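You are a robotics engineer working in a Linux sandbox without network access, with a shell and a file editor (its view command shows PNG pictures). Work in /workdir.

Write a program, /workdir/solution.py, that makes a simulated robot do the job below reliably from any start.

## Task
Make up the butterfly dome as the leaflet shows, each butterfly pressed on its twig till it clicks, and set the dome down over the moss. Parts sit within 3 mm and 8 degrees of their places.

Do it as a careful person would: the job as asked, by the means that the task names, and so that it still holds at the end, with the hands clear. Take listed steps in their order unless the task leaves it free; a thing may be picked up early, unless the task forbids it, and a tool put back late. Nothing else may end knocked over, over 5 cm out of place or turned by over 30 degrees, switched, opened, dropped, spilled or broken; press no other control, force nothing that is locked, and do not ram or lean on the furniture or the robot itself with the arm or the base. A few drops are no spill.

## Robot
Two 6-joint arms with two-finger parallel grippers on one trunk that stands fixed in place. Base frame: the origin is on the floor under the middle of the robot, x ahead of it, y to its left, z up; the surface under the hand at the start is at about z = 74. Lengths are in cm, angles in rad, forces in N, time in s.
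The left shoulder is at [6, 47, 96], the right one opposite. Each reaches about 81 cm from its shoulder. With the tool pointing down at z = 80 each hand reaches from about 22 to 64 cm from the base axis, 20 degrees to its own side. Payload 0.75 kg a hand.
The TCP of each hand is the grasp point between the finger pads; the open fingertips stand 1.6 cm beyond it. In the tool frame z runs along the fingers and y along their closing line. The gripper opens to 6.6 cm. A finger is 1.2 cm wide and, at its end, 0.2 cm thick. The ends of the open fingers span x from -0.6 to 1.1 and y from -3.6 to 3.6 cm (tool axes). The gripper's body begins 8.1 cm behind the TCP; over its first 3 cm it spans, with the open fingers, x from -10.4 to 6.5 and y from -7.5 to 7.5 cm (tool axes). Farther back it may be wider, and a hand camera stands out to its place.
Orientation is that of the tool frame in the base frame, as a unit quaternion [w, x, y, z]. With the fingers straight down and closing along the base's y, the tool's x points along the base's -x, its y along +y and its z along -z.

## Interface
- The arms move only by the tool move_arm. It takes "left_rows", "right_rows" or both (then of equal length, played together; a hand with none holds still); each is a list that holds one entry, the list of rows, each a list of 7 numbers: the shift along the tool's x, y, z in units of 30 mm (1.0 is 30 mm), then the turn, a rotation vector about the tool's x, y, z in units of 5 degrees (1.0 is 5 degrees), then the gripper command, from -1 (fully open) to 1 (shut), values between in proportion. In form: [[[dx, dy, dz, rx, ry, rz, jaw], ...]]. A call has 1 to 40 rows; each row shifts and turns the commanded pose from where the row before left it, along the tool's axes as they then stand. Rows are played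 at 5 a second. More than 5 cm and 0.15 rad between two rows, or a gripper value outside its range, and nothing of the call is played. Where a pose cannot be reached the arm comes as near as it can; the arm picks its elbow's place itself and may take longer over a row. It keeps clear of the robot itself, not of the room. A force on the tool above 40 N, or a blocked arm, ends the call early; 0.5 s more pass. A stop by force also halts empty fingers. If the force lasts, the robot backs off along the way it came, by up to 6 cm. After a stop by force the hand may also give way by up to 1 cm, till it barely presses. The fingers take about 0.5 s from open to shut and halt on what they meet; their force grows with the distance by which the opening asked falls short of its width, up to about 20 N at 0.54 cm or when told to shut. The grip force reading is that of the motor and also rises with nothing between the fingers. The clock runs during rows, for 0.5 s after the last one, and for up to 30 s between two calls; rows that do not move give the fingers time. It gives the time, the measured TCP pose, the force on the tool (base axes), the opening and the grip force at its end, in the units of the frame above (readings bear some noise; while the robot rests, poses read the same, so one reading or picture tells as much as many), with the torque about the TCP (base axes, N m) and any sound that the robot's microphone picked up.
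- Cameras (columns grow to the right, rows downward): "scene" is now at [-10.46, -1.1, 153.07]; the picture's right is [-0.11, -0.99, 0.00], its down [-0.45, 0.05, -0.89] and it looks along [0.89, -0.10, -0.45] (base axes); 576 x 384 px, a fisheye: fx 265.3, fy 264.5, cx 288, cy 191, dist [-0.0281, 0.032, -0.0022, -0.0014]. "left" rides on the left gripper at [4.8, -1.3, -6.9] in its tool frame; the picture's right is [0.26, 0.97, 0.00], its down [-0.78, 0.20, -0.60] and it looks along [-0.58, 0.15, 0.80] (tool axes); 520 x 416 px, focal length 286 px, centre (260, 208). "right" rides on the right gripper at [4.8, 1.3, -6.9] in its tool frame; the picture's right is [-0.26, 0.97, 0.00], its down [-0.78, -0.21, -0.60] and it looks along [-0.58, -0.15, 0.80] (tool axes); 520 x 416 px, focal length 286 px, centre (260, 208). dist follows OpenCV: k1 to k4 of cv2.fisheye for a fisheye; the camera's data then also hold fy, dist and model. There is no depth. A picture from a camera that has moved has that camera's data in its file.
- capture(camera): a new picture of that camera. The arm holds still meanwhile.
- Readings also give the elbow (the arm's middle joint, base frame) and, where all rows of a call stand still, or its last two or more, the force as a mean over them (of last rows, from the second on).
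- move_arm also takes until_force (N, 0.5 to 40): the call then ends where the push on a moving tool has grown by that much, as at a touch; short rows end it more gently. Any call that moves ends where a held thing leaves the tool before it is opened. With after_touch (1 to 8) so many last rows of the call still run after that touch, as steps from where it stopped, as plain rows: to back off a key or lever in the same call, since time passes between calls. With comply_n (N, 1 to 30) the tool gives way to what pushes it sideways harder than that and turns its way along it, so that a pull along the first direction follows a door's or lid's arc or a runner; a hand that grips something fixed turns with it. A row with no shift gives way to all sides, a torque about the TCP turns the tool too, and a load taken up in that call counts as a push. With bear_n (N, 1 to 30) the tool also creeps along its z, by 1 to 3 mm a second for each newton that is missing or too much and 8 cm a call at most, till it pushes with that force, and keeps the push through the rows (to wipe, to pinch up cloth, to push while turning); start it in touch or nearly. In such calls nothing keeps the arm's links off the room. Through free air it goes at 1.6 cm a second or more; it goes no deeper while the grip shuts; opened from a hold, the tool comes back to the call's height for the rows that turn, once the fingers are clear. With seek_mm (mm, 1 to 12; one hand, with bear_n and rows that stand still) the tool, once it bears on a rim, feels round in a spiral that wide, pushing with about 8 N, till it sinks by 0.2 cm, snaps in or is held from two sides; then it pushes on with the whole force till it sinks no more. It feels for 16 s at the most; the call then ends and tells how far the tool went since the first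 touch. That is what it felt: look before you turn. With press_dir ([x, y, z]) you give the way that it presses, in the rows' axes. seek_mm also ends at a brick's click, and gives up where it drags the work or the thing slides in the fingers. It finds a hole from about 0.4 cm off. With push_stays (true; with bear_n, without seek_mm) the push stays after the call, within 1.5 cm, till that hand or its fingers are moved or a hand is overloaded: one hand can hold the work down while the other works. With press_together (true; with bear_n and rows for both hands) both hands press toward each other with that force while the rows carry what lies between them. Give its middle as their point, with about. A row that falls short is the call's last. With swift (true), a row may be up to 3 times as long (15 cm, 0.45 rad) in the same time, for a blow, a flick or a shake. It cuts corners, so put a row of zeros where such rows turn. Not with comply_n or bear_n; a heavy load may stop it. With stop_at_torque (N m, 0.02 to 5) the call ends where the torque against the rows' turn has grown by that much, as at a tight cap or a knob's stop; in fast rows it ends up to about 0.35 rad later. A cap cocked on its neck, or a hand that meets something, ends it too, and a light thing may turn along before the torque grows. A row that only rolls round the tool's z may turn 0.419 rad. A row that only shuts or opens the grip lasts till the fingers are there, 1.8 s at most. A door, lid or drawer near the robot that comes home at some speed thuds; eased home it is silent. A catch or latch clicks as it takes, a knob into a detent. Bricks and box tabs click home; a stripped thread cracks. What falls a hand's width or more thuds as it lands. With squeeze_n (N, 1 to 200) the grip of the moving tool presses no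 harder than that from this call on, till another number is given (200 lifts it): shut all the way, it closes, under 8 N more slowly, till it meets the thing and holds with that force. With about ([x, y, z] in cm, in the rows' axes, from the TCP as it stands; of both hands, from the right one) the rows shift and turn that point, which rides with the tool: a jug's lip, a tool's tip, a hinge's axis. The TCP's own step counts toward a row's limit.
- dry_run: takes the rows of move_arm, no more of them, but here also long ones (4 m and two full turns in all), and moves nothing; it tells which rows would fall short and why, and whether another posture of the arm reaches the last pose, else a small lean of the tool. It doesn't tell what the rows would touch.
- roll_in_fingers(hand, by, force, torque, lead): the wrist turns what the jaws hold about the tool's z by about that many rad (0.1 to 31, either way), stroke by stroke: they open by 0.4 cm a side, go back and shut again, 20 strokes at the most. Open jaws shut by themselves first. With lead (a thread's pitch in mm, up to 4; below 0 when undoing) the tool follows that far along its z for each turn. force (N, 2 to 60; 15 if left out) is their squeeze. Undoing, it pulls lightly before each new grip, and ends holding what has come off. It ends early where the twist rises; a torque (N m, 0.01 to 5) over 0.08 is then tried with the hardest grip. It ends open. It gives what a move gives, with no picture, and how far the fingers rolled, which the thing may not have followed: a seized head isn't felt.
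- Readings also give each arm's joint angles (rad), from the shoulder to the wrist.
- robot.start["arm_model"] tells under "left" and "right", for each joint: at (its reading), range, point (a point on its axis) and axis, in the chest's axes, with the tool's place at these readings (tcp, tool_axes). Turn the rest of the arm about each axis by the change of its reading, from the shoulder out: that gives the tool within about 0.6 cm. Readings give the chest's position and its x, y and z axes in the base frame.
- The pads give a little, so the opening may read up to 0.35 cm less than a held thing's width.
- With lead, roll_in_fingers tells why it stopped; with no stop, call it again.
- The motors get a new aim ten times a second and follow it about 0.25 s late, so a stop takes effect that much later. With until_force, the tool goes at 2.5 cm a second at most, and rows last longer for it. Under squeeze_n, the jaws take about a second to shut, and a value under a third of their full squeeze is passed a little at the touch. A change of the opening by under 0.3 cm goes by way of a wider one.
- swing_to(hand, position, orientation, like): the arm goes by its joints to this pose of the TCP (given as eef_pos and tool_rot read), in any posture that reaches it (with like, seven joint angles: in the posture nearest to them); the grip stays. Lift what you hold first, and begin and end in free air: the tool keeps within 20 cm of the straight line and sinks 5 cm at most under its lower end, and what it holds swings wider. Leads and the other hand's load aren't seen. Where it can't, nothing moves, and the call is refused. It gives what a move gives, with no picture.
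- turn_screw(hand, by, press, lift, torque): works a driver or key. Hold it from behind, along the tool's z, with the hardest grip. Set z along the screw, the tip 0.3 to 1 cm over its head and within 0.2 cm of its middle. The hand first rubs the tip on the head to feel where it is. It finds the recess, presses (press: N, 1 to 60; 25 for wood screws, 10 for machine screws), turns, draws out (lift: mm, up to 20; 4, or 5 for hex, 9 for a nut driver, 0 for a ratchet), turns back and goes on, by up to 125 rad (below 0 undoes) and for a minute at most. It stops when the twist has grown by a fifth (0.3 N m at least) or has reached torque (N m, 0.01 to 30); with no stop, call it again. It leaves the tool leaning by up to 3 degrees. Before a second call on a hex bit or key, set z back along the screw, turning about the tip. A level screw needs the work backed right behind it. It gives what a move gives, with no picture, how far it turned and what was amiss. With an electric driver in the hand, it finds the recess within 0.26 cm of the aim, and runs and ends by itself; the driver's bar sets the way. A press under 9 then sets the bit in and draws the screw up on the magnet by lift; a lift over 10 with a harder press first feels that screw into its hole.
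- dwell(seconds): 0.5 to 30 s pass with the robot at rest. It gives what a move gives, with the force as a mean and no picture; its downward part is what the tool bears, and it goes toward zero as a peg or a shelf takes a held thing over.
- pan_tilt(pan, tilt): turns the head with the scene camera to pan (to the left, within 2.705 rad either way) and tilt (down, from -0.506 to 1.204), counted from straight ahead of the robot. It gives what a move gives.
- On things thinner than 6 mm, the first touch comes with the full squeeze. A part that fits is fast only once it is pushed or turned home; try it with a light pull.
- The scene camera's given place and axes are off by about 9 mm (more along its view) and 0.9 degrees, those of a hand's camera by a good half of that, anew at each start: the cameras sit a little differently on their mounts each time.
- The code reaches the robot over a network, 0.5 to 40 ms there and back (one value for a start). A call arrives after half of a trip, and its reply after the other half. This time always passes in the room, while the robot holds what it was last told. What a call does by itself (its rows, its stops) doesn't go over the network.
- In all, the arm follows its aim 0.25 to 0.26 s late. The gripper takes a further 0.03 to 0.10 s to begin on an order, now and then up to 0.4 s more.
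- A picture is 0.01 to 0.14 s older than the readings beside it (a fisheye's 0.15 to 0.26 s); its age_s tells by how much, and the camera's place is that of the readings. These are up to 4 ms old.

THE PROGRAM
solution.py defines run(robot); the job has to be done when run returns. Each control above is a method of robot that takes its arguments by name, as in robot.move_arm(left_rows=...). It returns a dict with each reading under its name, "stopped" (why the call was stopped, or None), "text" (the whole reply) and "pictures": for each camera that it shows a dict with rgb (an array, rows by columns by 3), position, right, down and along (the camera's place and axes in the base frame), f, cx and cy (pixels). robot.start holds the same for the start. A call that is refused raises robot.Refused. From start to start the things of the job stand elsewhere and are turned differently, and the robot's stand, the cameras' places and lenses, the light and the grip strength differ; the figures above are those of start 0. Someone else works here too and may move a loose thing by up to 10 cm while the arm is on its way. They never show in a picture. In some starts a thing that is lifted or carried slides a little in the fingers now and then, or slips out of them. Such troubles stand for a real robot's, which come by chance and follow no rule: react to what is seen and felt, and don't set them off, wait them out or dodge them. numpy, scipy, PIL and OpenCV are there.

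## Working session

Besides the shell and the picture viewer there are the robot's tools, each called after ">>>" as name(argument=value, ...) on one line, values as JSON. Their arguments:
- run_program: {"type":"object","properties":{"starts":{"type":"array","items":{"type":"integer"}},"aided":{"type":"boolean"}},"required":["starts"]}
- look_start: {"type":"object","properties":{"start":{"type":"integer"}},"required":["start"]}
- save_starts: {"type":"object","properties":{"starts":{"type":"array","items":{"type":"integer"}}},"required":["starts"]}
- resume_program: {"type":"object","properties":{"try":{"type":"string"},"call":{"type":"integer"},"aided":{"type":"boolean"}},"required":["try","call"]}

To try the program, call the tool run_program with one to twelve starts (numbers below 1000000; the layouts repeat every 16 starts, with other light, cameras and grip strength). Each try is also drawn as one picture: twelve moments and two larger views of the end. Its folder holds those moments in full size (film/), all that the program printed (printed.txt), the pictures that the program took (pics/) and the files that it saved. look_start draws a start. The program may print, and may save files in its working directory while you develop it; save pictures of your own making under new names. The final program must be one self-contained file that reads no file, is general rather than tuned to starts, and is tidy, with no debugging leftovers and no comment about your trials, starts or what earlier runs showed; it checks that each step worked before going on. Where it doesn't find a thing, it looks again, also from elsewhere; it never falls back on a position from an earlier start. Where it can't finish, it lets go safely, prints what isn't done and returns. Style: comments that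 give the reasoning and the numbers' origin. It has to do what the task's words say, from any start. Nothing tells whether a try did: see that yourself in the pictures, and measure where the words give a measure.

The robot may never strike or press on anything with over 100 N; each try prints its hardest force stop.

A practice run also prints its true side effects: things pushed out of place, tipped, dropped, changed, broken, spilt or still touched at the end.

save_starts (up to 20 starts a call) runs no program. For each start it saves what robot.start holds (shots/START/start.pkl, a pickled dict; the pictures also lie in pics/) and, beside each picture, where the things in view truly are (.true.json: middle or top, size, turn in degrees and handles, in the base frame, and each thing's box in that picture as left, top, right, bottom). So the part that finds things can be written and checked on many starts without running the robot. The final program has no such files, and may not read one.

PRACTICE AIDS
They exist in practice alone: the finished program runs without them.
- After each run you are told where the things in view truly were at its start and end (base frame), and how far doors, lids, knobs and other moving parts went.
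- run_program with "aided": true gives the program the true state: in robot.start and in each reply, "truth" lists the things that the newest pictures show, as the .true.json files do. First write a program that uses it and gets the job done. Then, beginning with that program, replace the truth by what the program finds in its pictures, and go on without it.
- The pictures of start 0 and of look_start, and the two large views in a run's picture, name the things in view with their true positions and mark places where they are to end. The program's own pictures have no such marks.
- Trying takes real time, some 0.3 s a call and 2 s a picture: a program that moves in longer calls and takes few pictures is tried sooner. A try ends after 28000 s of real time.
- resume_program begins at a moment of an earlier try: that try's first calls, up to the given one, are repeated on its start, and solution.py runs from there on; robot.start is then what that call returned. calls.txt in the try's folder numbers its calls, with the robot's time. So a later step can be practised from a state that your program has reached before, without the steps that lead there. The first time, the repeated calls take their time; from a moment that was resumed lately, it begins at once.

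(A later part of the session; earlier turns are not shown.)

```bash
cd /workdir; cat src/e_space.py src/f_look.py src/g_find.py
```

```text
# ---------------------------------------------------------------- getting about

class Space:
    """What is known to be where, and how the arms get about in it."""

    def __init__(self, robot):
        self.robot = robot
        self.arms = [Arm(self.call, robot.start, side) for side in ("left", "right")]
        self.base = None
        self.things = []
        self.clicks = 0  # heard since the part in hand was taken

    def call(self, control, **arguments):
        """Use a control. An arm at rest creeps, so both are read from every reply."""
        try:
            reply = getattr(self.robot, control)(**arguments)
        except self.robot.Refused as refusal:
            for arm in self.arms:
                arm.lose_track()
            raise Failed(f"the robot refused {control}: {refusal}") from None
        self.clicks += any(line.startswith("heard") and "snap" in line for line in reply["text"].splitlines())
        if control != "capture":
            for arm in self.arms:
                arm.read(reply)
        return reply

    def other(self, arm):
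        return self.arms[arm is self.arms[0]]

    def nearest_arms(self, place):
        return sorted(self.arms, key=lambda arm: length(place - arm.shoulder))

    def standing(self, without=()):
        return [thing for thing in self.things if thing not in [*without, *(arm.load for arm in self.arms)]]

    def obstacles(self, without=(), caution=True):
        """(pose, blocks) of all that is in the way; with caution, also of where something may be."""
        found = [(thing.pose, thing.kind.blocks) for thing in self.standing(without)]
        if self.base:
            found.append((self.base.pose, BASE.blocks + HOLDERS + [CLEATS]))
        if caution:
            # The robot's own platform, which it won't let a hand near, and the shelves over the table.
            found.append((np.eye(4), [block(1, 0, 86, (16, 90)), block(1, 130, 200, (30, 90), (95, 0))]))
            if not any(thing.kind is DOME for thing in self.things):  # it is 17.6 over the table, somewhere
                found.append((np.eye(4), [block(300, 0, TABLE_Z + 17.6)]))
            if self.base:
                found.append((self.base.pose, SURROUNDINGS))
        return found

    def gaps(self, middles, radii, obstacles, arm=None):
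        """For each set of balls, how far it is from the obstacles and from an arm, up to 4."""
        gaps = np.full(len(middles), 4.0)
        if not len(middles):
            return gaps
        low, high = middles.min(0), middles.max(0)
        for pose, shapes in obstacles:
            back = inverse(pose)
            for shape in shapes:  # only the balls that come near it at all are worked out
                near = block_gap(shape, apply(back, (low + high) / 2)) < length(high - low) / 2 + radii + 4
                if near.any():
                    gap = block_gap(shape, apply(back, middles[:, near])) - radii[near]
                    gaps = np.minimum(gaps, gap.min(axis=1))
        for middle, radius in zip(*arm.balls(arm.joints)) if arm else ():
            gaps = np.minimum(gaps, np.min(length(middles - middle) - radii, axis=1) - radius)
        return gaps

    def point_gaps(self, points, obstacles):
        return self.gaps(points[:, None], np.zeros(1), obstacles)

    def clearance(self, arm, joints, opening=None, without=(), alone=False):
        """For each set of joint angles, how far the arm is from all else; alone, not counting the other arm."""
        middles, radii = arm.balls(joints, opening)
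        gaps = self.gaps(middles, radii, self.obstacles(without))
        if self.base:  # the thin fingertips may come right down to the ground
            gaps = np.minimum(gaps, self.gaps(middles, radii - (radii < 0.4), [(self.base.pose, GROUND)]))
        # The robot keeps its arms some centimetres apart by itself, and would stop short.
        return gaps if alone else np.minimum(gaps, self.gaps(middles, radii + 3, [], self.other(arm)))

    def route(self, arm, goal):
        """A way by the joints to the goal, and its want of room.

        As far as needed, the shoulder lifts the hand at both ends, and the elbow folds to draw it in as well.
        """
        best = None
        heights = arm.pose_at(np.array([arm.wish, goal]))[:, 2, 3]
        for rise, *folds in [(0, 0, 0), *itertools.product((0.06, 0.12, 0.2, 0.3, 0.45, 0.65), *[(0, 0.45, 0.8)] * 2)]:
            rises = np.maximum(rise - (heights - heights.min()) / 120, 0)
            first, last = [arm.wish, goal] + rises[:, None] * [(0, -1, fold, 0, 0, 0) for fold in folds]
            stops, way = [arm.wish, first, last, goal], [arm.wish]
            if first[4] * last[4] < 0:  # a straight wrist can't follow other joints' moves, so they wait till it's past
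                straight = first + (last - first) * first[4] / (first[4] - last[4])
                stops[2:2] = [straight + np.sign(end[4]) * np.diag(LOWEST)[4] for end in (first, last)]
            for start, end in zip(stops, stops[1:]):
                # At most 0.04 rad a row at the long links (3 cm), and 0.11 rad for all joints together.
                change = np.abs(end - start)
                rows = int(np.ceil(max(length(change[:3] * [1, 1, 0.6]) / 0.04, change.sum() / 0.11)))
                way += list(np.linspace(start, end, rows + 1)[1:])
            way = np.array(way)
            gaps, places = self.clearance(arm, way), arm.pose_at(way)[:, :3, 3]
            # A moving hand strays by up to 2.5; near the way's ends it can't have more room than they have.
            needed = np.minimum.reduce([np.full(len(way), 2.5)] + [
                gaps[end] - 0.2 + 0.25 * length(places - places[end]) for end in (0, -1)])
            want = np.max(needed - gaps) + 10 * np.any(way[:, 2] > max(HIGHEST[2], *way[[0, -1], 2]))
            if best is None or want < best[1]:
                best = way, want
            if want <= 0:
                break
        return best

    def travel(self, arm, goal):
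        way, want = self.route(arm, goal)
        if want > 0 and goal is not arm.parked and not self.other(arm).load and self.park(self.other(arm)):
            way, want = self.route(arm, goal)
        if want > 1.5:
            raise Failed(f"the {arm.side} arm has no free way")
        arm.trim = np.zeros(6)
        arm.follow(way, rest=1)
        if length(arm.pose[:3, 3] - arm.pose_at(goal)[:3, 3]) > 2.5 or np.abs(arm.joints - goal).max() > 0.5:
            arm.lose_track()
            raise Failed(f"the {arm.side} arm didn't get where it was sent")
        arm.trim = np.clip(0.5 * (goal - arm.joints), -0.03, 0.03) * arm.on_track
        if not arm.on_track and self.clearance(arm, arm.joints[None])[0] > 3:
            arm.regain_track()

    def park(self, arm):
        """Get an arm out of the way. Tells whether it had to move."""
        away = length(arm.wish - arm.parked) > 0.2 or not arm.on_track
        if away:
            self.travel(arm, arm.parked)
        return away


# ---------------------------------------------------------------- looking

SIGHT = unit(np.array([0, -0.25, 1]))  # in a hand's picture, the middle of what its fingers leave free
WIDE = (24, 18, 12, 8, 5, 3, 2, 2)  # search widths for a fit from a poor guess
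HOLDER_SOLIDS = [block_solid(shape) for shape in HOLDERS]
# Where the left hand looks to calibrate itself; the right one mirrors it. Each stop is a point in the base's
# frame, the distance, and slope and heading in degrees. The far stops also show the whole board; the near
# ones are like the postures of the work, and safe only once it is known where the parts stand.
FAR_STOPS = [(0, 0, 30, 60, 0), (0, 0, 27, 50, 50), (0, 0, 27, 55, -50), (-16, 3, 32, 75, -20),
             (-14, 19, 34, 75, 20), (-2, 28, 34, 65, 60), (8, 22, 34, 65, -10), (10, 6, 32, 60, 10)]
NEAR_STOPS = [(0, 0, 17, 35, 0), (0, 0, 18, 50, 25)]


def spread(turn, shift, spin=None):
    return np.array([turn, turn, turn if spin is None else spin, shift, shift, shift])


def pose_gap(poses, pose):
    return np.concatenate([rotvec(poses[..., :3, :3] @ pose[:3, :3].T), poses[..., :3, 3] - pose[:3, 3]], axis=-1)


def weights_of(fit, floor):
    """A matrix that scales a pose's gap to a fit by the fit's certainty, which is never better than the floor."""
    doubt = inverse(fit.information[:6, :6] + 1e-6 * np.eye(6)) + np.diag(floor ** 2)
    return np.linalg.cholesky(inverse(doubt)).T


class Eyes(Space):
    """Finds the base, calibrates the arms on it, and finds and measures the parts."""

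    def snap(self, arm):
        picture = self.call("capture", camera=arm.side)["pictures"][arm.side]
        arm.reading = camera_pose(picture) @ inverse(arm.given_mount)
        view = View(picture, np.eye(4))
        view.arm, view.motors, view.opening = arm, arm.motors, arm.opening
        self.orient(view)
        other = self.other(arm)
        view.blockers.append((other.pose, finger_solids(other.opening, 0.08)))
        return view

    def orient(self, view):
        """Give a hand's view its pose by the present calibration, and balance its colours on the board."""
        arm = view.arm
        tool = arm.pose_at(view.motors + arm.errors[:6])
        view.pose, view.blockers = tool @ arm.mount, [(tool, finger_solids(view.opening, 0.08))]
        spots = apply(self.base.pose, [(x, y, BOARD) for x in range(-14, 13, 2) for y in range(-30, 31, 2)
                                       if np.hypot(x, y) > 11])
        colours = sample(view.rgb, view.project(spots[view.sees(spots)]))
        colours = colours[(colours[:, 2] > 0.85 * colours[:, 0]) & (colours[:, 1] > 70)]  # not wood, not a hand
        if len(colours) > 15:  # the brighter part of it is out of the shadows
            arm.board_rgb = np.median(colours[colours[:, 1] >= np.quantile(colours[:, 1], 0.3)], axis=0)
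        view.balance(arm.board_rgb)

    def look(self, arm, target, distance, slope, heading=None, across=None, without=()):
        """Take a picture of a point from as near as can be to this distance and slope (down from level).

        The line of sight is to be turned by `heading` from the arm's own, or to cross the heading `across` squarely.
        """
        natural = np.arctan2(*(target - arm.shoulder)[1::-1])
        headings, tilts, stretches = (grid.ravel() for grid in np.meshgrid(
            natural + np.radians(np.arange(-90, 91, 10)), np.radians(np.arange(-30, 71, 7)), [1, 1.2, 1.45, 1.8, 2.3]))
        turns = tool_turn(headings, tilts)
        reach = apply(arm.mount, distance * stretches[:, None] * SIGHT)
        joints = arm.solve(make_pose(target - np.einsum("nij,nj->ni", turns, reach), turns))
        stretches, joints = stretches[slack(joints) > 0], joints[slack(joints) > 0]
        eyes = (arm.pose_at(joints) @ arm.mount)[:, :3, 3]
        rays = unit(target - eyes)
        headings = np.arctan2(rays[:, 1], rays[:, 0])
        cost = np.log(stretches) + 1.5 * np.abs(np.arcsin(-rays[:, 2]) - slope) + 0.03 * length(joints - arm.wish)
        if heading is not None:
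            cost += np.abs(wrap(headings - natural - heading))
        if across is not None:
            cost += 2 * np.cos(headings - across) ** 2
        sight = target - rays[:, None] * np.arange(1.5, distance - 4, 0.8)[:, None]
        seen = self.gaps(sight, np.zeros(sight.shape[1]), self.obstacles(without, caution=False), self.other(arm))
        cost += 1.5 * np.clip(0.6 - seen, 0, 1)
        cost[self.clearance(arm, joints, OPEN) < 1.5] = np.inf
        arm.jaw = OPEN
        for best in np.argsort(cost)[:8]:
            if np.isfinite(cost[best]) and self.route(arm, joints[best])[1] <= 0:
                self.travel(arm, joints[best])
                return self.snap(arm)
        raise Unreachable(f"the {arm.side} hand has nowhere to look from")

    def blockers(self, place, without=()):
        """(pose, solids) of what may hide a place."""
        found = [(thing.pose, thing.kind.solids + [GLASS] * (thing.kind is DOME)) for thing in self.things
                 if thing not in without and length(thing.mark - place) < 20]
        return found + [(self.base.pose, [BASE.solids[0], *HOLDER_SOLIDS])] * (self.base not in without)

    def fit(self, views, kind, guess, doubt, without=(), **options):
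        blockers = self.blockers(guess[:3, 3], [self.base] if kind is BASE else without)
        blockers += [(guess, [GLASS])] * (kind is DOME)
        return Fit(views, kind.solids, guess, doubt, blockers, **options)

    def find_base(self):
        """Roughly, with the head camera: the patch of moss green that is as large as the moss."""
        for pan, tilt in ((0, 0.9), (0.4, 0.8), (-0.4, 0.8), (0, 0.6)):
            self.call("pan_tilt", pan=pan, tilt=tilt)
            picture = self.call("capture", camera="scene")["pictures"]["scene"]
            view = View(picture, camera_pose(picture))
            grey = np.median(view.rgb[view.rgb.sum(axis=2) > 200], axis=0)  # walls and board are nearly grey
            view.balance(grey * BOARD_RGB / BOARD_RGB[1])
            fits = []
            for middle, area in view.blobs("moss"):
                place = view.at_height(middle, TABLE_Z - TABLE)
                expected = cv2.contourArea(cv2.convexHull(view.project(BASE.patch + place).astype(np.float32)))
                if 0.5 < area / expected < 1.5 and length(place[:2]) < 80:
                    fits.append(Fit([view], BASE.solids[:1], make_pose(place), np.array([0.01] * 3 + [2, 2, 0.1])))
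            best = max(fits, key=lambda fit: fit.share, default=None)
            if best and best.share > 0.5:
                self.base = Thing(BASE, make_pose(best.pose[:3, 3]))
                return
        raise Failed("the mossy base is nowhere to be seen")

    def sight_base(self, view):
        """Note in a view where the base and the hand's own fingertips are, in the camera's frame."""
        places = [view.at_height(middle, self.base.pose[2, 3]) for middle, area in view.blobs("moss") if area > 1500]
        turns = [about(2, yaw) @ self.base.pose[:3, :3] for yaw in (0, -0.3, 0.3)]
        guesses = [self.base.pose] + [make_pose(place, turn) for place in places for turn in turns
                                      if length(place - self.base.mark) < 10]
        view.sightings = {}
        fit = max((Fit([view], BASE.solids, guess, spread(0.05, 2, 0.2), reaches=(25, 20, 16, 12, 12, 8, 5, 3, 2, 2))
                   for guess in guesses), key=lambda fit: fit.share)
        if fit.share > 0.65 and fit.counts[0] > 200:
            view.sightings["base"] = inverse(view.pose) @ fit.pose, weights_of(fit, spread(0.002, 0.05))
        tool, view.blockers = view.blockers[0][0], []
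        fit = Fit([view], finger_solids(view.opening)[:2], tool, spread(0.01, 0.5), frame=tool,
                  blockers=[(tool, finger_solids(view.opening, 0.5)[2:])], reaches=(45, 35, 25, 20, 16, 12, 8, 5, 3, 2, 2))
        if fit.share > 0.8:
            view.sightings["fingers"] = inverse(view.pose) @ fit.pose, weights_of(fit, spread(0.02, 0.1))

    def calibrate(self, views):
        """Find the arms' errors and the base's pose that explain all sightings, and pose the views anew."""
        # How far off they may be: joints, camera turn, camera place, shoulder (from the task's figures).
        doubts = np.r_[[0.01] * 3, [0.04] * 3, [0.007] * 3, [0.5] * 3, [0.3] * 3]
        start = np.r_[self.arms[0].errors, self.arms[1].errors,
                      self.base.pose[:2, 3], TABLE_Z - TABLE, yaw_of(self.base.pose)]

        def misfits(values):
            self.arms[0].errors, self.arms[1].errors = values[:15], values[15:30]
            base = make_pose(values[30:33], about(2, values[33]))
            rows = [values[:30] / np.tile(doubts, 2), (values[30:] - start[30:]) / [2, 2, 0.05, 0.3]]
            for view in views:
                camera = view.arm.pose_at(view.motors + view.arm.errors[:6]) @ view.arm.mount
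                for what, (seen, weights) in view.sightings.items():
                    rows.append(weights @ (pose_gap(camera @ seen, base) if what == "base"
                                           else pose_gap(view.arm.mount @ seen, np.eye(4))))
            return np.concatenate(rows)

        best = least_squares(misfits, start, loss="soft_l1", f_scale=3, x_scale="jac").x
        self.arms[0].errors, self.arms[1].errors = best[:15], best[15:30]
        self.move_base(make_pose(best[30:33], about(2, best[33])), np.inf)
        for arm, before in zip(self.arms, (start[:6], start[15:21])):
            arm.wish = arm.wish + arm.errors[:6] - before
        for view in views:
            self.orient(view)

    def survey(self, arms, stops, views=()):
        """Calibrate the arms on the base from these stops and the earlier views. Gives all the views."""
        views = list(views)
        for arm in arms:
            self.park(self.other(arm))
            for x, y, distance, slope, heading in stops:
                target = apply(self.base.pose, [x, arm.sign * y, 0])
                with contextlib.suppress(Unreachable):
                    views.append(self.look(arm, target, distance, slope * DEG, arm.sign * heading * DEG))
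                    self.sight_base(views[-1])
                    self.calibrate(views)
            if sum("base" in view.sightings for view in views if view.arm is arm) < 2:
                raise Failed(f"the {arm.side} hand can't make out the base")
        return views

    def move_base(self, pose, reach):
        """Give the base a new pose, and with it all that stands within reach of its middle."""
        change = pose @ inverse(self.base.pose)
        for thing in self.standing() + [self.base]:
            if length(thing.pose[:2, 3] - pose[:2, 3]) < reach:
                thing.pose = change @ thing.pose

    def register(self, views, thing):
        """Measure the base or a seated twig anew, for both have some play, and set the views right by it."""
        doubt = np.array([1e-4, 1e-4, 0.02, 0.15, 0.15, 1e-3]) if thing is self.base else spread(0.02, 0.05)
        fit = self.fit(views, thing.kind, thing.pose, doubt, [thing])
        seen = fit.shares > 0.5
        if seen.any() and thing is self.base:
            self.move_base(fit.pose, 7)
        elif seen.any():
            thing.pose = fit.pose
        for view, drift, left in itertools.compress(zip(views, fit.drifts, fit.drift_doubts), seen):
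            view.pose, view.doubt = shifted(view.pose, -drift), left + 0.03 ** 2 * np.eye(3)


# ---------------------------------------------------------------- finding the parts

KIT = [DOME, CRYSTAL, TOADSTOOL, TOADSTOOL, LONG_TWIG, LONG_TWIG, SHORT_TWIG, SHORT_TWIG, YELLOW, PINK, BLUE, ORANGE]


def cover(views, kind, poses):
    """For each pose, how well the inside of a part's outline has the part's colours."""
    total = 0
    for solid in kind.solids:
        points = apply(poses, solid.middle + 0.75 * (solid.corners[::1 + len(solid.corners) // 20] - solid.middle))
        for view in views:
            own, main = (sample(view.mask(colour), view.project(points)) for colour in (solid.colour, kind.colour))
            total += np.maximum(own, 0.7 * main).mean(axis=1)  # a piece may be hidden behind the main one
    return total / len(kind.solids)


def guesses(views, kind, place):
    """For each way a part can rest at about this place, the three most promising headings."""
    # Half hidden, a long part looks shifted along its axis.
    marks = kind.mark + np.outer([0, -0.15, 0.15, -0.3, 0.3], UP) * np.ptp(kind.patch[:, 2])
    for rest in kind.rests:
        turns = about(2, np.arange(0, 360 if lean_of(rest) > 0.1 else max(kind.symmetry, 1), 15) * DEG) @ rest
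        poses = np.array([make_pose(place - turns @ mark, turns) for mark in marks])
        covers = cover(views, kind, poses.reshape(-1, 4, 4)).reshape(len(marks), -1)
        best = covers.max(axis=0)
        # An upright crystal has only four, and covers all of them alike.
        peaks = np.flatnonzero((best >= np.roll(best, 1)) & (best >= np.roll(best, -1)) | (len(best) == 4))
        for peak in peaks[np.argsort(-best[peaks])[:3]]:
            yield from poses[sorted({0, np.argmax(covers[:, peak])}), peak]


class Finder(Eyes):
    """Keeps track of the kit's parts, wherever they stand or lie."""

    def missing(self):
        return collections.Counter(KIT) - collections.Counter(thing.kind for thing in self.things)

    def hotspots(self, views, kind):
        """Places that have a kind's colour in most of the views that show them, and their votes.

        They are sought along the line of sight of each patch, where it would be about as large as the part.
        """
        lowest = min((rest @ kind.mark)[2] - (kind.corners @ rest[2]).min() for rest in kind.rests)
        heights = self.base.pose[2, 3] + TABLE + lowest + np.arange(-0.5, 13, 0.25)[:, None]
        size = ConvexHull(kind.patch).area / 4  # the mean area of a convex body's shadow
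        places = [np.zeros((0, 3))]
        for view in views:
            for middle, area in view.blobs(kind.colour):
                line = view.at_height(middle, heights)
                share = area * (length(line - view.pose[:3, 3]) / view.focal[0]) ** 2 / size
                places.append(line[(share > 0.15) & (share < 5)])
        places = np.concatenate(places)
        # Not on the leaflet's pictures or in the baskets, and not in a thing that is known.
        known = [(thing.pose, thing.kind.blocks) for thing in self.standing() + [self.base]]
        places = places[(length(places - self.base.mark) < 55)
                        & (self.point_gaps(places * [1, 1, 0] + TABLE_Z * UP, [(self.base.pose, SURROUNDINGS)]) > -2)
                        & (self.point_gaps(places, known) > 0.25)]
        votes = np.zeros(len(places))
        for view in views:
            votes += view.sees(places) * (1.6 * sample(view.patches(kind.colour), view.project(places)) - 0.6)
        return places[votes > 1.3], votes[votes > 1.3]

    def could_rest(self, kind, pose):
        """Whether a part in this pose neither floats nor is sunk deeper than its peg, to within a fit's error."""
        ground, corners = [(self.base.pose, GROUND + BASE.blocks)], apply(pose, kind.corners)
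        return (self.point_gaps(corners[kind.corners[:, 2] >= PEG], ground).min() > -0.5
                and self.point_gaps(corners, ground + self.obstacles(caution=False)).min() < 0.8)

    def recognise(self, views, kinds, place):
        """The part, of one of these kinds, whose outline fits best at this place, if any fits."""
        views = sorted((view for view in views if view.sees(place[None], self.blockers(place))[0]),
                       key=lambda view: length(view.pose[:3, 3] - place))[:6]
        best, most = None, 0
        for kind in kinds if len(views) > 1 else ():
            for guess in guesses(views, kind, place):
                lean = lean_of(guess)
                fit = self.fit(views, kind, guess, spread(0.2 if lean > 0.1 else 0.01, 0.8, 0.3), frame=make_pose(place))
                # On a true part, two thirds of the outline or more find their edge; on a rack or a shadow, half.
                if (fit.evidence > most and fit.share > 0.6 and np.sum((fit.shares > 0.5) & (fit.hits > 15)) > 1
                        and lean_of(fit.pose) >= min(lean / 4, 0.3) and self.could_rest(kind, fit.pose)):
                    best, most = Thing(kind, fit.pose), fit.evidence
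        if best and best.kind.colour == "bark" and lean_of(best.pose) > 0.3:
            best.pose = self.right_way_round(views, best)
        return best

    def right_way_round(self, views, twig):
        """A lying twig's ends differ by less than the views do among themselves, so each view weighs them alone."""
        def evidence(pose):
            return sum(self.fit([view], twig.kind, pose, spread(0.03, 0.2), reaches=(5, 3, 2, 2)).evidence
                       for view in views)

        return max((twig.pose @ turn @ make_pose(slide * UP) for turn in (np.eye(4), end_for_end(twig.kind))
                    for slide in np.linspace(-1.2, 1.2, 7)), key=evidence)

    def search(self, views):
        """Find in these views whatever is missing."""
        for colour in dict.fromkeys(kind.colour for kind in self.missing()):
            kinds = [kind for kind in dict.fromkeys(KIT) if kind.colour == colour]
            places, votes = self.hotspots(views, kinds[-1])
            for _ in range(14):
                if not len(places) or not any(self.missing()[kind] for kind in kinds):
                    break
                near = length(places - places[np.argmax(votes)]) < 2
                thing = self.recognise(views, kinds, np.median(places[near & (votes > 0.75 * votes.max())], axis=0))
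                if thing:
                    near |= self.point_gaps(places, [(thing.pose, thing.kind.blocks)]) < 0.8
                    if self.missing()[thing.kind] and all(length(thing.mark - known.mark) > 1 for known in self.things):
                        self.things.append(thing)
                places, votes = places[~near], votes[~near]

    def hunt(self, hints):
        """Look for what is missing: from all sides where it was last, and then all over the table."""
        stops = [(arm, hint, heading) for hint in hints for arm in self.nearest_arms(hint) for heading in (0, 45, -45)]
        for arm in self.arms:
            stops += [(arm, apply(self.base.pose, [x, arm.sign * y, BOARD]), 30 * (-1) ** (x + y // 16))
                      for x, y in itertools.product((-23, -12, -1, 12), (2, 18, 34))]
        views = []
        for count, (arm, target, heading) in enumerate(stops, 1):
            if not self.missing():
                return
            self.park(self.other(arm))
            with contextlib.suppress(Unreachable):
                views.append(self.look(arm, target, 32, 65 * DEG, heading * DEG))
            if count % 3 == 0:
                self.search(views)
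```

```bash
cd /workdir; cat src/h0_plan.py src/h1_work.py
```

```text
# ---------------------------------------------------------------- choosing grips

SPARE = 1.0  # how much wider than a part the fingers open
BACK = 5.5  # from this far back along the fingers, the hand's camera has the part in full view
HOVER = 2.2  # how high over all that is near its seat a part arrives
# Bare spots of the board, in the base's frame, where a part may be set down to be gripped anew.
SPOTS = [(-13, 0), (-13, 7), (-13, -7), (12, 0), (12, 7), (-6, 20.5), (0, 30), (-13, 29), (7, -21)]
# No grip can turn a part all the way over. Set down halfway, it drops onto its side, and can be taken from there.
HALFWAY = [about(1, 90 * DEG), about(1, -90 * DEG)]


def backed(poses, distance):
    return poses @ make_pose(np.multiply.outer(distance, -UP))


def raised(poses, height):
    return shifted(poses, height * UP)


def gripping(kind, pose, holds):
    """Where the tool grips a part: so far back along the fingers that their tips stay 0.2 over what it lies on."""
    tools = pose @ holds
    tips = apply(tools, [(x, y, FINGER[0, 0]) for x in FINGER[0, 1:3] for y in (-1.5, 1.5)])
    want = apply(pose, kind.corners)[:, 2].min() + 0.2 - tips[..., 2].min(axis=-1)
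    return backed(tools, np.clip(want / np.maximum(-tools[..., 2, 2], 0.3), 0, 0.7))


class Grips:
    """All ways to hold a kind of part; `holds` are the poses of the tool in the part's frame."""

    def __init__(self, kind, symmetry):
        table = np.array([(*point, width, heading, liking, tilt) for *point, width, headings, liking in kind.grips
                          for heading in headings
                          for tilt in [*range(-60, 44, 5), *range(44, 66, 2), *range(66, 290, 8)]])
        self.points, (self.widths, headings, liking, tilts) = table[:, :3], table[:, 3:].T
        turns = tool_turn(headings * DEG, tilts * DEG)
        self.holds = make_pose(self.points - turns @ PAD, turns)
        self.central = length(self.points[:, :2]) < 0.3  # only these will do to press a part home
        # Tilted by 30 degrees, the hand's camera sees the part's foot and its seat best.
        self.liking = liking / (1 + np.abs(tilts - 30) / 200)
        alike = np.c_[self.points, tilts, headings % (symmetry or 1)]
        self.groups = np.unique(alike, axis=0, return_inverse=True)[1].ravel()

    def best_alike(self, merits):
        """For each grip, the best merit among those that differ from it only by the symmetry."""
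        best = np.zeros(self.groups.max() + 1)
        np.maximum.at(best, self.groups, merits)
        return best[self.groups]


class Seat:
    """Where a part belongs: at a pose on the base or on a twig.

    The part has to come straight down from `clear` above it, and fits closely for the last `depth` of that.
    Then the hand is commanded on by up to `push`; each cm of that is some 5 N.
    """

    def __init__(self, name, kind, pose, step=0, holder=None, depth=0, clear=1, push=0.4):
        self.name, self.kind, self.pose, self.step, self.holder = name, kind, pose, step, holder
        self.depth, self.clear, self.push = depth, max(depth, clear), push
        self.symmetry = kind.symmetry
        self.thing, self.clicked, self.pressings, self.mishaps = None, False, 0, 0


Move = collections.namedtuple("Move", "merit arm thing hold width seat")


class Planner(Finder):
    """Chooses the arm and the grip for taking a part to a seat."""

    def __init__(self, robot):
        super().__init__(robot)
        self.spoiled = []  # poses of the tool at which a grip came to nothing

    def goal(self, seat):
        holder = (seat.holder.thing if seat.holder else self.base).pose
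        return make_pose(holder[:3, 3], swing(UP, holder[:3, 2]) @ self.base.pose[:3, :3]) @ seat.pose

    def merit(self, arm, tools, width, lift, thing):
        """How good these poses of the tool are to take hold at or to let go at; at 0 they won't do."""
        stages = np.stack([tools, backed(tools, 2), backed(tools, BACK), raised(tools, lift / 2), raised(tools, lift)])
        joints = arm.solve(stages, arm.solve(tools)[:, 4] < 0)
        room = np.minimum(slack(joints).min(axis=0), 1.2 - np.ptp(joints[..., 3], axis=0))
        room += 0.06 * (arm.load is thing)  # a part is never held just as planned; that is what the reserve is for
        gap = np.where(room > 0, 4.0, -4)
        for stage in joints:
            live = gap > -0.5
            gap[live] = np.minimum(gap[live], self.clearance(arm, stage[live], width + SPARE, [thing], alone=True))
        roomy = np.tanh(np.maximum(gap, 0) / 0.7) + 0.04 * np.clip(gap + 0.5, 0, 0.5)  # brushing past is a last resort
        for pose in self.spoiled if len(tools) else ():
            roomy *= np.where(length(pose_gap(tools, pose) * spread(2.5, 0.5)) < 1, 0.5, 1)
        # A joint near its end steers less well, and at its very end can't make up for a part that has swung.
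        # Nor can an elbow straighter than 0.85, which has less than 2.5 of reach left.
        handy = np.interp(room, (0, 0.06, 0.2), (0.2, 0.8, 1))
        handy *= np.interp(joints[..., 2].min(axis=0), (LOWEST[2], 0.85), (0.75, 1))
        return roomy * handy * (1 - 0.07 * np.abs(joints[0, :, 3]))

    def merits(self, arm, thing, grips, pose, lift, wanted=True):
        """The merit of each wanted grip on a part in this pose.

        The fingers must point down and close about level, and not on what lies beneath the rest of the part.
        """
        tools = gripping(thing.kind, pose, grips.holds)
        wanted = (wanted & (np.abs(tools[:, 2, 1]) < 0.4) & (tools[:, 2, 2] < -0.15)
                  & ((grips.points - thing.kind.mark) @ pose[2, :3] > -0.5))
        merits = np.zeros(len(tools))
        for width in set(grips.widths[wanted]):
            these = wanted & (grips.widths == width)
            merits[these] = self.merit(arm, tools[these], width, lift, thing)
        return merits * (1 - 2 * np.abs(tools[:, 2, 1]))

    def stopovers(self, thing, rests=None):
        """Seats on free spots, for a part resting in one of the given ways or else in a steady one."""
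        kind, seats = thing.kind, []
        balls, obstacles = load_balls(kind, np.eye(4)), self.obstacles([thing])
        for spot, rest, yaw in itertools.product(SPOTS, rests or kind.steady, range(0, 360, 20)):
            if lean_of(rest) > 0.1 or yaw < max(kind.symmetry, 1):
                turn = about(2, yaw * DEG) @ rest
                corners = kind.corners @ turn.T
                foot = np.r_[(corners.min(0) + corners.max(0))[:2] / 2, corners[:, 2].min()]
                pose = make_pose([*spot, BOARD] - foot, turn)
                if np.all(self.point_gaps(apply(self.base.pose @ pose, balls[:, :3]), obstacles) > balls[:, 3] + 0.5):
                    seats.append(Seat("stopover", kind, pose))
        return seats

    def plan(self, thing, seat):
        """The best move of a part: to its seat or, where no one grip suits both places, to a stopover."""
        grips = Grips(thing.kind, seat.symmetry)
        here = np.array([self.merits(arm, thing, grips, thing.pose, 3) for arm in self.arms]) * grips.liking
        there = np.array([grips.best_alike(self.merits(arm, thing, grips, self.goal(seat), seat.clear + HOVER))
                          for arm in self.arms]) * grips.central

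        def best_move(merits, target):
            side, index = np.unravel_index(np.argmax(merits), merits.shape)
            return Move(merits.max(), self.arms[side], thing, grips.holds[index], grips.widths[index], target)

        best = best_move(here * there, seat)
        detour = 0.3  # gripping twice is worth so much less than gripping once
        if best.merit >= 0.8 * detour * here.max() * there.max():
            return best
        wanted = [grips.best_alike(merits) > 0.3 * here.max() for merits in here] | (there > 0.3 * there.max())
        upside_down = lean_of(thing.pose) > 2
        for stopover in self.stopovers(thing, thing.kind.steady + HALFWAY * int(upside_down)):
            stopover.symmetry = seat.symmetry
            stop = np.array([self.merits(arm, thing, grips, self.goal(stopover), 3, some)
                             for arm, some in zip(self.arms, wanted)])
            onward = detour * max(np.max(stop * grips.liking * there), 0.05 * upside_down)
            move = best_move(here * [grips.best_alike(merits) for merits in stop] * onward, stopover)
            best = max(best, move, key=lambda move: move.merit)
        return best


# ---------------------------------------------------------------- picking and placing

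# Where to aim, try after try: outward from the shoulder and across that. Pressed, a foot slides outward, so
# the aim is short; a mouth catches it from 0.13 off, so later tries are spread that far against a steady error.
AIMS = [(-0.05, 0), (-0.05, 0), (-0.12, 0.12), (-0.12, -0.12), (-0.25, 0), (0.05, 0.1), (0.05, -0.1)]


class Hands(Planner):
    """Picks up parts and seats them."""

    def grasp(self, arm, thing, hold, width):
        self.park(self.other(arm))
        arm.jaw, arm.width = width + SPARE, width
        self.travel(arm, arm.solve(backed(gripping(thing.kind, thing.pose, hold), BACK)))
        fit = self.fit([self.snap(arm)], thing.kind, thing.pose, np.array([0.02, 0.02, 0.1, 0.3, 0.3, 0.08]), [thing],
                       frame=make_pose(thing.mark), reaches=WIDE)
        if fit.share < 0.4:
            raise Failed(f"the {thing.kind.name} isn't where it was")
        thing.pose = fit.pose
        for distance in (3.5, 2.0, 0.8, 0):
            arm.glide(backed(gripping(thing.kind, thing.pose, hold), distance), 0.5)
        arm.set_jaw(0, squeeze_n=6)  # softly first, so that the first finger to touch doesn't flick it away
        arm.set_jaw(0, squeeze_n=200)
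        if abs(arm.opening + 0.15 - width) > 0.6:
            raise Failed(f"the fingers closed to {arm.opening:.1f} on the {thing.kind.name}")
        arm.load, arm.grip = thing, inverse(arm.pose) @ thing.pose

    @staticmethod
    def lift(arm):
        """Raise the hand straight up by 3, or as far as it reaches."""
        start = arm.pose
        with contextlib.suppress(Unreachable):
            for height in (0.6, 1.5, 3):
                arm.glide(raised(start, height), 0.3)

    def release(self, arm):
        """Open the fingers a little, and draw them back clear of the part."""
        arm.relax()
        if arm.load:
            arm.load.pose, arm.load = arm.pose @ arm.grip, None
        if arm.jaw == 0:
            arm.set_jaw(min(max(arm.width, arm.opening) + SPARE, OPEN))
        start = arm.pose
        try:
            for distance in (0.8, 2.2, BACK):
                arm.glide(raised(backed(start, distance), 0.15 * distance), 0.5)
        except Unreachable:
            self.lift(arm)

    def measure_grip(self, arm, views):
        """See how the part sits in the fingers. They fix it across the pads, but it may slide or swing in them."""
        thing, pads = arm.load, arm.pose @ make_pose(PAD)
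        doubt = np.array([0.04, 0.1, 0.04, 0.25, 0.1, 0.25])
        fit = self.fit(views, thing.kind, arm.pose @ arm.grip, doubt, [thing], frame=pads)
        if fit.shares.mean() < 0.65:
            slides = [make_pose([0.8 * x, 0, 0.8 * z], about(1, 0.25 * turn))
                      for x, z, turn in np.vstack([np.eye(3), -np.eye(3), np.zeros(3)])]
            best = max((self.fit(views, thing.kind, pads @ slide @ make_pose(-PAD) @ arm.grip, 2 * doubt, [thing],
                                 frame=pads, reaches=WIDE) for slide in slides), key=lambda fit: fit.shares.mean())
            fit = best if best.shares.mean() > fit.shares.mean() + 0.1 / len(views) else fit
        if fit.shares.max() < 0.3 or not arm.holds:
            raise Failed(f"the {thing.kind.name} can't be made out in the fingers")
        grip = inverse(arm.pose) @ fit.pose
        if thing.kind.symmetry < 360:  # only a butterfly's outline tells for sure how it is turned about its axis
            grip = aligned(arm.grip, grip)
        if thing.kind is CRYSTAL and arm.opening < 1.5:  # so narrow only with two flats turned to the pads
            grip = spun(grip, wrap(np.arctan2(grip[1, 1], grip[1, 0]) - 30 * DEG, 60 * DEG))
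        arm.grip, thing.pose = grip, arm.pose @ grip

    def watch(self, arm, seat):
        """Look at the held part and its seat with both hands."""
        views = [self.snap(arm), self.snap(self.other(arm))]
        arm.load.pose = arm.pose @ arm.grip
        self.measure_seat(views, seat)
        self.measure_grip(arm, views)

    def measure_seat(self, views, seat):
        self.register(views, self.base)
        if seat.holder:
            self.register(views, seat.holder.thing)

    def refit(self, views, thing, doubt, share=0.4):
        fit = self.fit(views, thing.kind, thing.pose, doubt, [thing])
        if fit.share > share:
            thing.pose = fit.pose
        return fit.share > share

    def seated_tools(self, arm, seat, step):
        """The poses of the tool that have the held part in its seat; a round part goes in any way round."""
        return spun(self.goal(seat), np.arange(0, 360, seat.symmetry or step) * DEG) @ inverse(arm.grip)

    def seated_tool(self, arm, seat):
        tools = self.seated_tools(arm, seat, 0.2)
        return tools[np.argmin(length(pose_gap(tools, arm.pose)[:, :3]))]

    def approach(self, arm, seat):
        """The merit of the best way to put the part in a seat as it is held, and the tool's pose above that."""
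        tools = self.seated_tools(arm, seat, 5)
        merits = self.merit(arm, tools, arm.width, seat.clear + HOVER, arm.load)
        return merits.max(), raised(tools[np.argmax(merits)], seat.clear + HOVER)

    def bring(self, arm, seat):
        merit, tool = self.approach(arm, seat)
        if merit <= 0:
            raise Failed(f"the {seat.kind.name} can't be put there as it is held")
        self.park(self.other(arm))
        self.travel(arm, arm.solve(tool))

    def set_down(self, arm, seat):
        tool = self.seated_tool(arm, seat)
        for level in (2.2, 1.4, 0.8, 0.5):
            arm.glide(raised(tool, level), 0.3)
        arm.take_up()
        self.press(arm, tool, seat)

    def post_watcher(self, arm, seat):
        """Set the other hand to look at the seat from the side, across the carrying hand's line of sight."""
        mouth = self.goal(seat)[:3, 3] + seat.depth * UP
        heading = np.arctan2(*(mouth - (arm.pose @ arm.mount)[:3, 3])[1::-1])
        if seat.kind is DOME:
            self.look(self.other(arm), mouth + 5 * UP, 26, 35 * DEG, across=heading, without=self.things)
        else:
            self.look(self.other(arm), mouth + 0.5 * UP, 17, (20 if seat.holder else 35) * DEG, across=heading)

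    def aim_at(self, arm, seat, aside):
        """Lower the part till it is just over its seat's mouth, by eye. Gives the tool's pose to press on to."""
        tool = self.seated_tool(arm, seat)
        for level in np.arange(seat.depth + 0.8, self.offset(arm, tool)[2] + 0.2, 0.6)[::-1]:
            for _ in range(4):  # the dome passes the wings with only 0.5 to spare
                arm.glide(raised(tool, level), 0.2)
                if length(self.offset(arm, tool)[:2]) < 0.3:
                    break
        self.watch(arm, seat)
        tool = self.seated_tool(arm, seat)
        tool = shifted(tool, about(2, arm.joints[0]) @ [*aside, 0])
        # The joints move in steps of about 0.1 at the hand, so a glide ends within 0.08 only by luck.
        for level in np.linspace(0.6, 0.3, 6):
            arm.glide(raised(tool, seat.depth + level))
            arm.take_up()
            if length(self.offset(arm, tool)[:2]) < 0.08 or self.has_clicked(seat):
                break
        return tool

    def insert(self, arm, seat):
        """Press the part home: a butterfly till it clicks, any other till it is seen down. On the rim, aim anew."""
        self.post_watcher(arm, seat)
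        for aside in AIMS:
            self.watch(arm, seat)
            if lean_of(arm.load.pose) > 0.35:
                raise Failed(f"the {seat.kind.name} has swung in the fingers")
            if self.in_mouth(arm.load, seat):
                tool = self.seated_tool(arm, seat)
                arm.glide(raised(tool, self.offset(arm, tool)[2]))
            else:
                tool = self.aim_at(arm, seat, aside)
            self.press(arm, tool, seat)
            if self.has_clicked(seat):
                return
            if not seat.holder and self.offset(arm, tool)[2] < seat.depth / 2:
                self.watch(arm, seat)
                if self.in_mouth(arm.load, seat) and self.misfit(arm.load, seat)[2, 3] < 0.3:
                    return
            arm.relax()
            arm.glide(raised(arm.pose, seat.depth + HOVER - self.offset(arm, tool)[2]), 0.3)
        raise Failed(f"the {arm.load.kind.name} won't go home")

    def has_clicked(self, seat):
        """A butterfly may click on at any touch; from then on, lifting it would draw its twig out."""
        seat.clicked |= seat.holder is not None and self.clicks > 0
        return seat.clicked

    @staticmethod
    def offset(arm, tool):
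        """By the readings, where the held part's foot is from where it would be with the tool in this pose."""
        return apply(arm.pose, arm.grip[:3, 3]) - apply(tool, arm.grip[:3, 3])

    def press(self, arm, tool, seat):
        """Go down in small steps till the part clicks or stays behind the command."""
        level, clicks = self.offset(arm, tool)[2], self.clicks
        # Near its shoulder an arm is so stiff that the force tells sooner; friction alone reads up to 7 N here.
        while self.clicks == clicks and arm.upward_force < (16 if seat.depth else 9):
            offset = self.offset(arm, tool)
            if offset[2] > seat.depth + 0.1:  # in the air, where only friction holds it back
                enough = 1.5
            elif offset[2] > 0.6 * seat.depth > 0:  # on the rim: only as hard as slides it down a chamfer
                enough = 1.0
            else:  # in its seat; at the bottom only a butterfly needs more than a touch
                enough = seat.push if offset[2] > 0.1 or seat.holder else min(seat.push, 0.7)
            if offset[2] - level > enough or offset[2] < -PEG:
                return
            arm.nudge(np.r_[-0.35 * offset[:2], -0.25])
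            level -= 0.25

    def check(self, thing, seat):
        """With the fingers off it, measure a part in its seat. Tells whether it is to be seen there."""
        views = [self.snap(arm) for arm in self.arms]
        if not seat.depth:  # it may have rolled or settled
            return self.refit(views, thing, np.array([0.05, 0.05, 0.2, 0.5, 0.5, 0.1]), 0.65)
        thing.pose = aligned(thing.pose, self.goal(seat))
        self.measure_seat(views, seat)
        return self.refit(views, thing, spread(0.05, 0.2))

    def misfit(self, thing, seat):
        return inverse(self.goal(seat)) @ thing.pose

    def in_mouth(self, thing, seat):
        gap = self.misfit(thing, seat)
        return length(gap[:2, 3]) < 0.7 and gap[2, 3] < 0.6 * seat.depth and lean_of(gap) < 0.35

    def sits(self, thing, seat):
        """Whether a part is within the task's 0.3 cm and 8 degrees of its seat."""
        gap = self.misfit(thing, seat)
        spin = yaw_of(gap) if seat.symmetry == 360 else 0
        return length(gap[:3, 3]) < 0.3 and np.hypot(lean_of(gap), spin) < 8 * DEG
```

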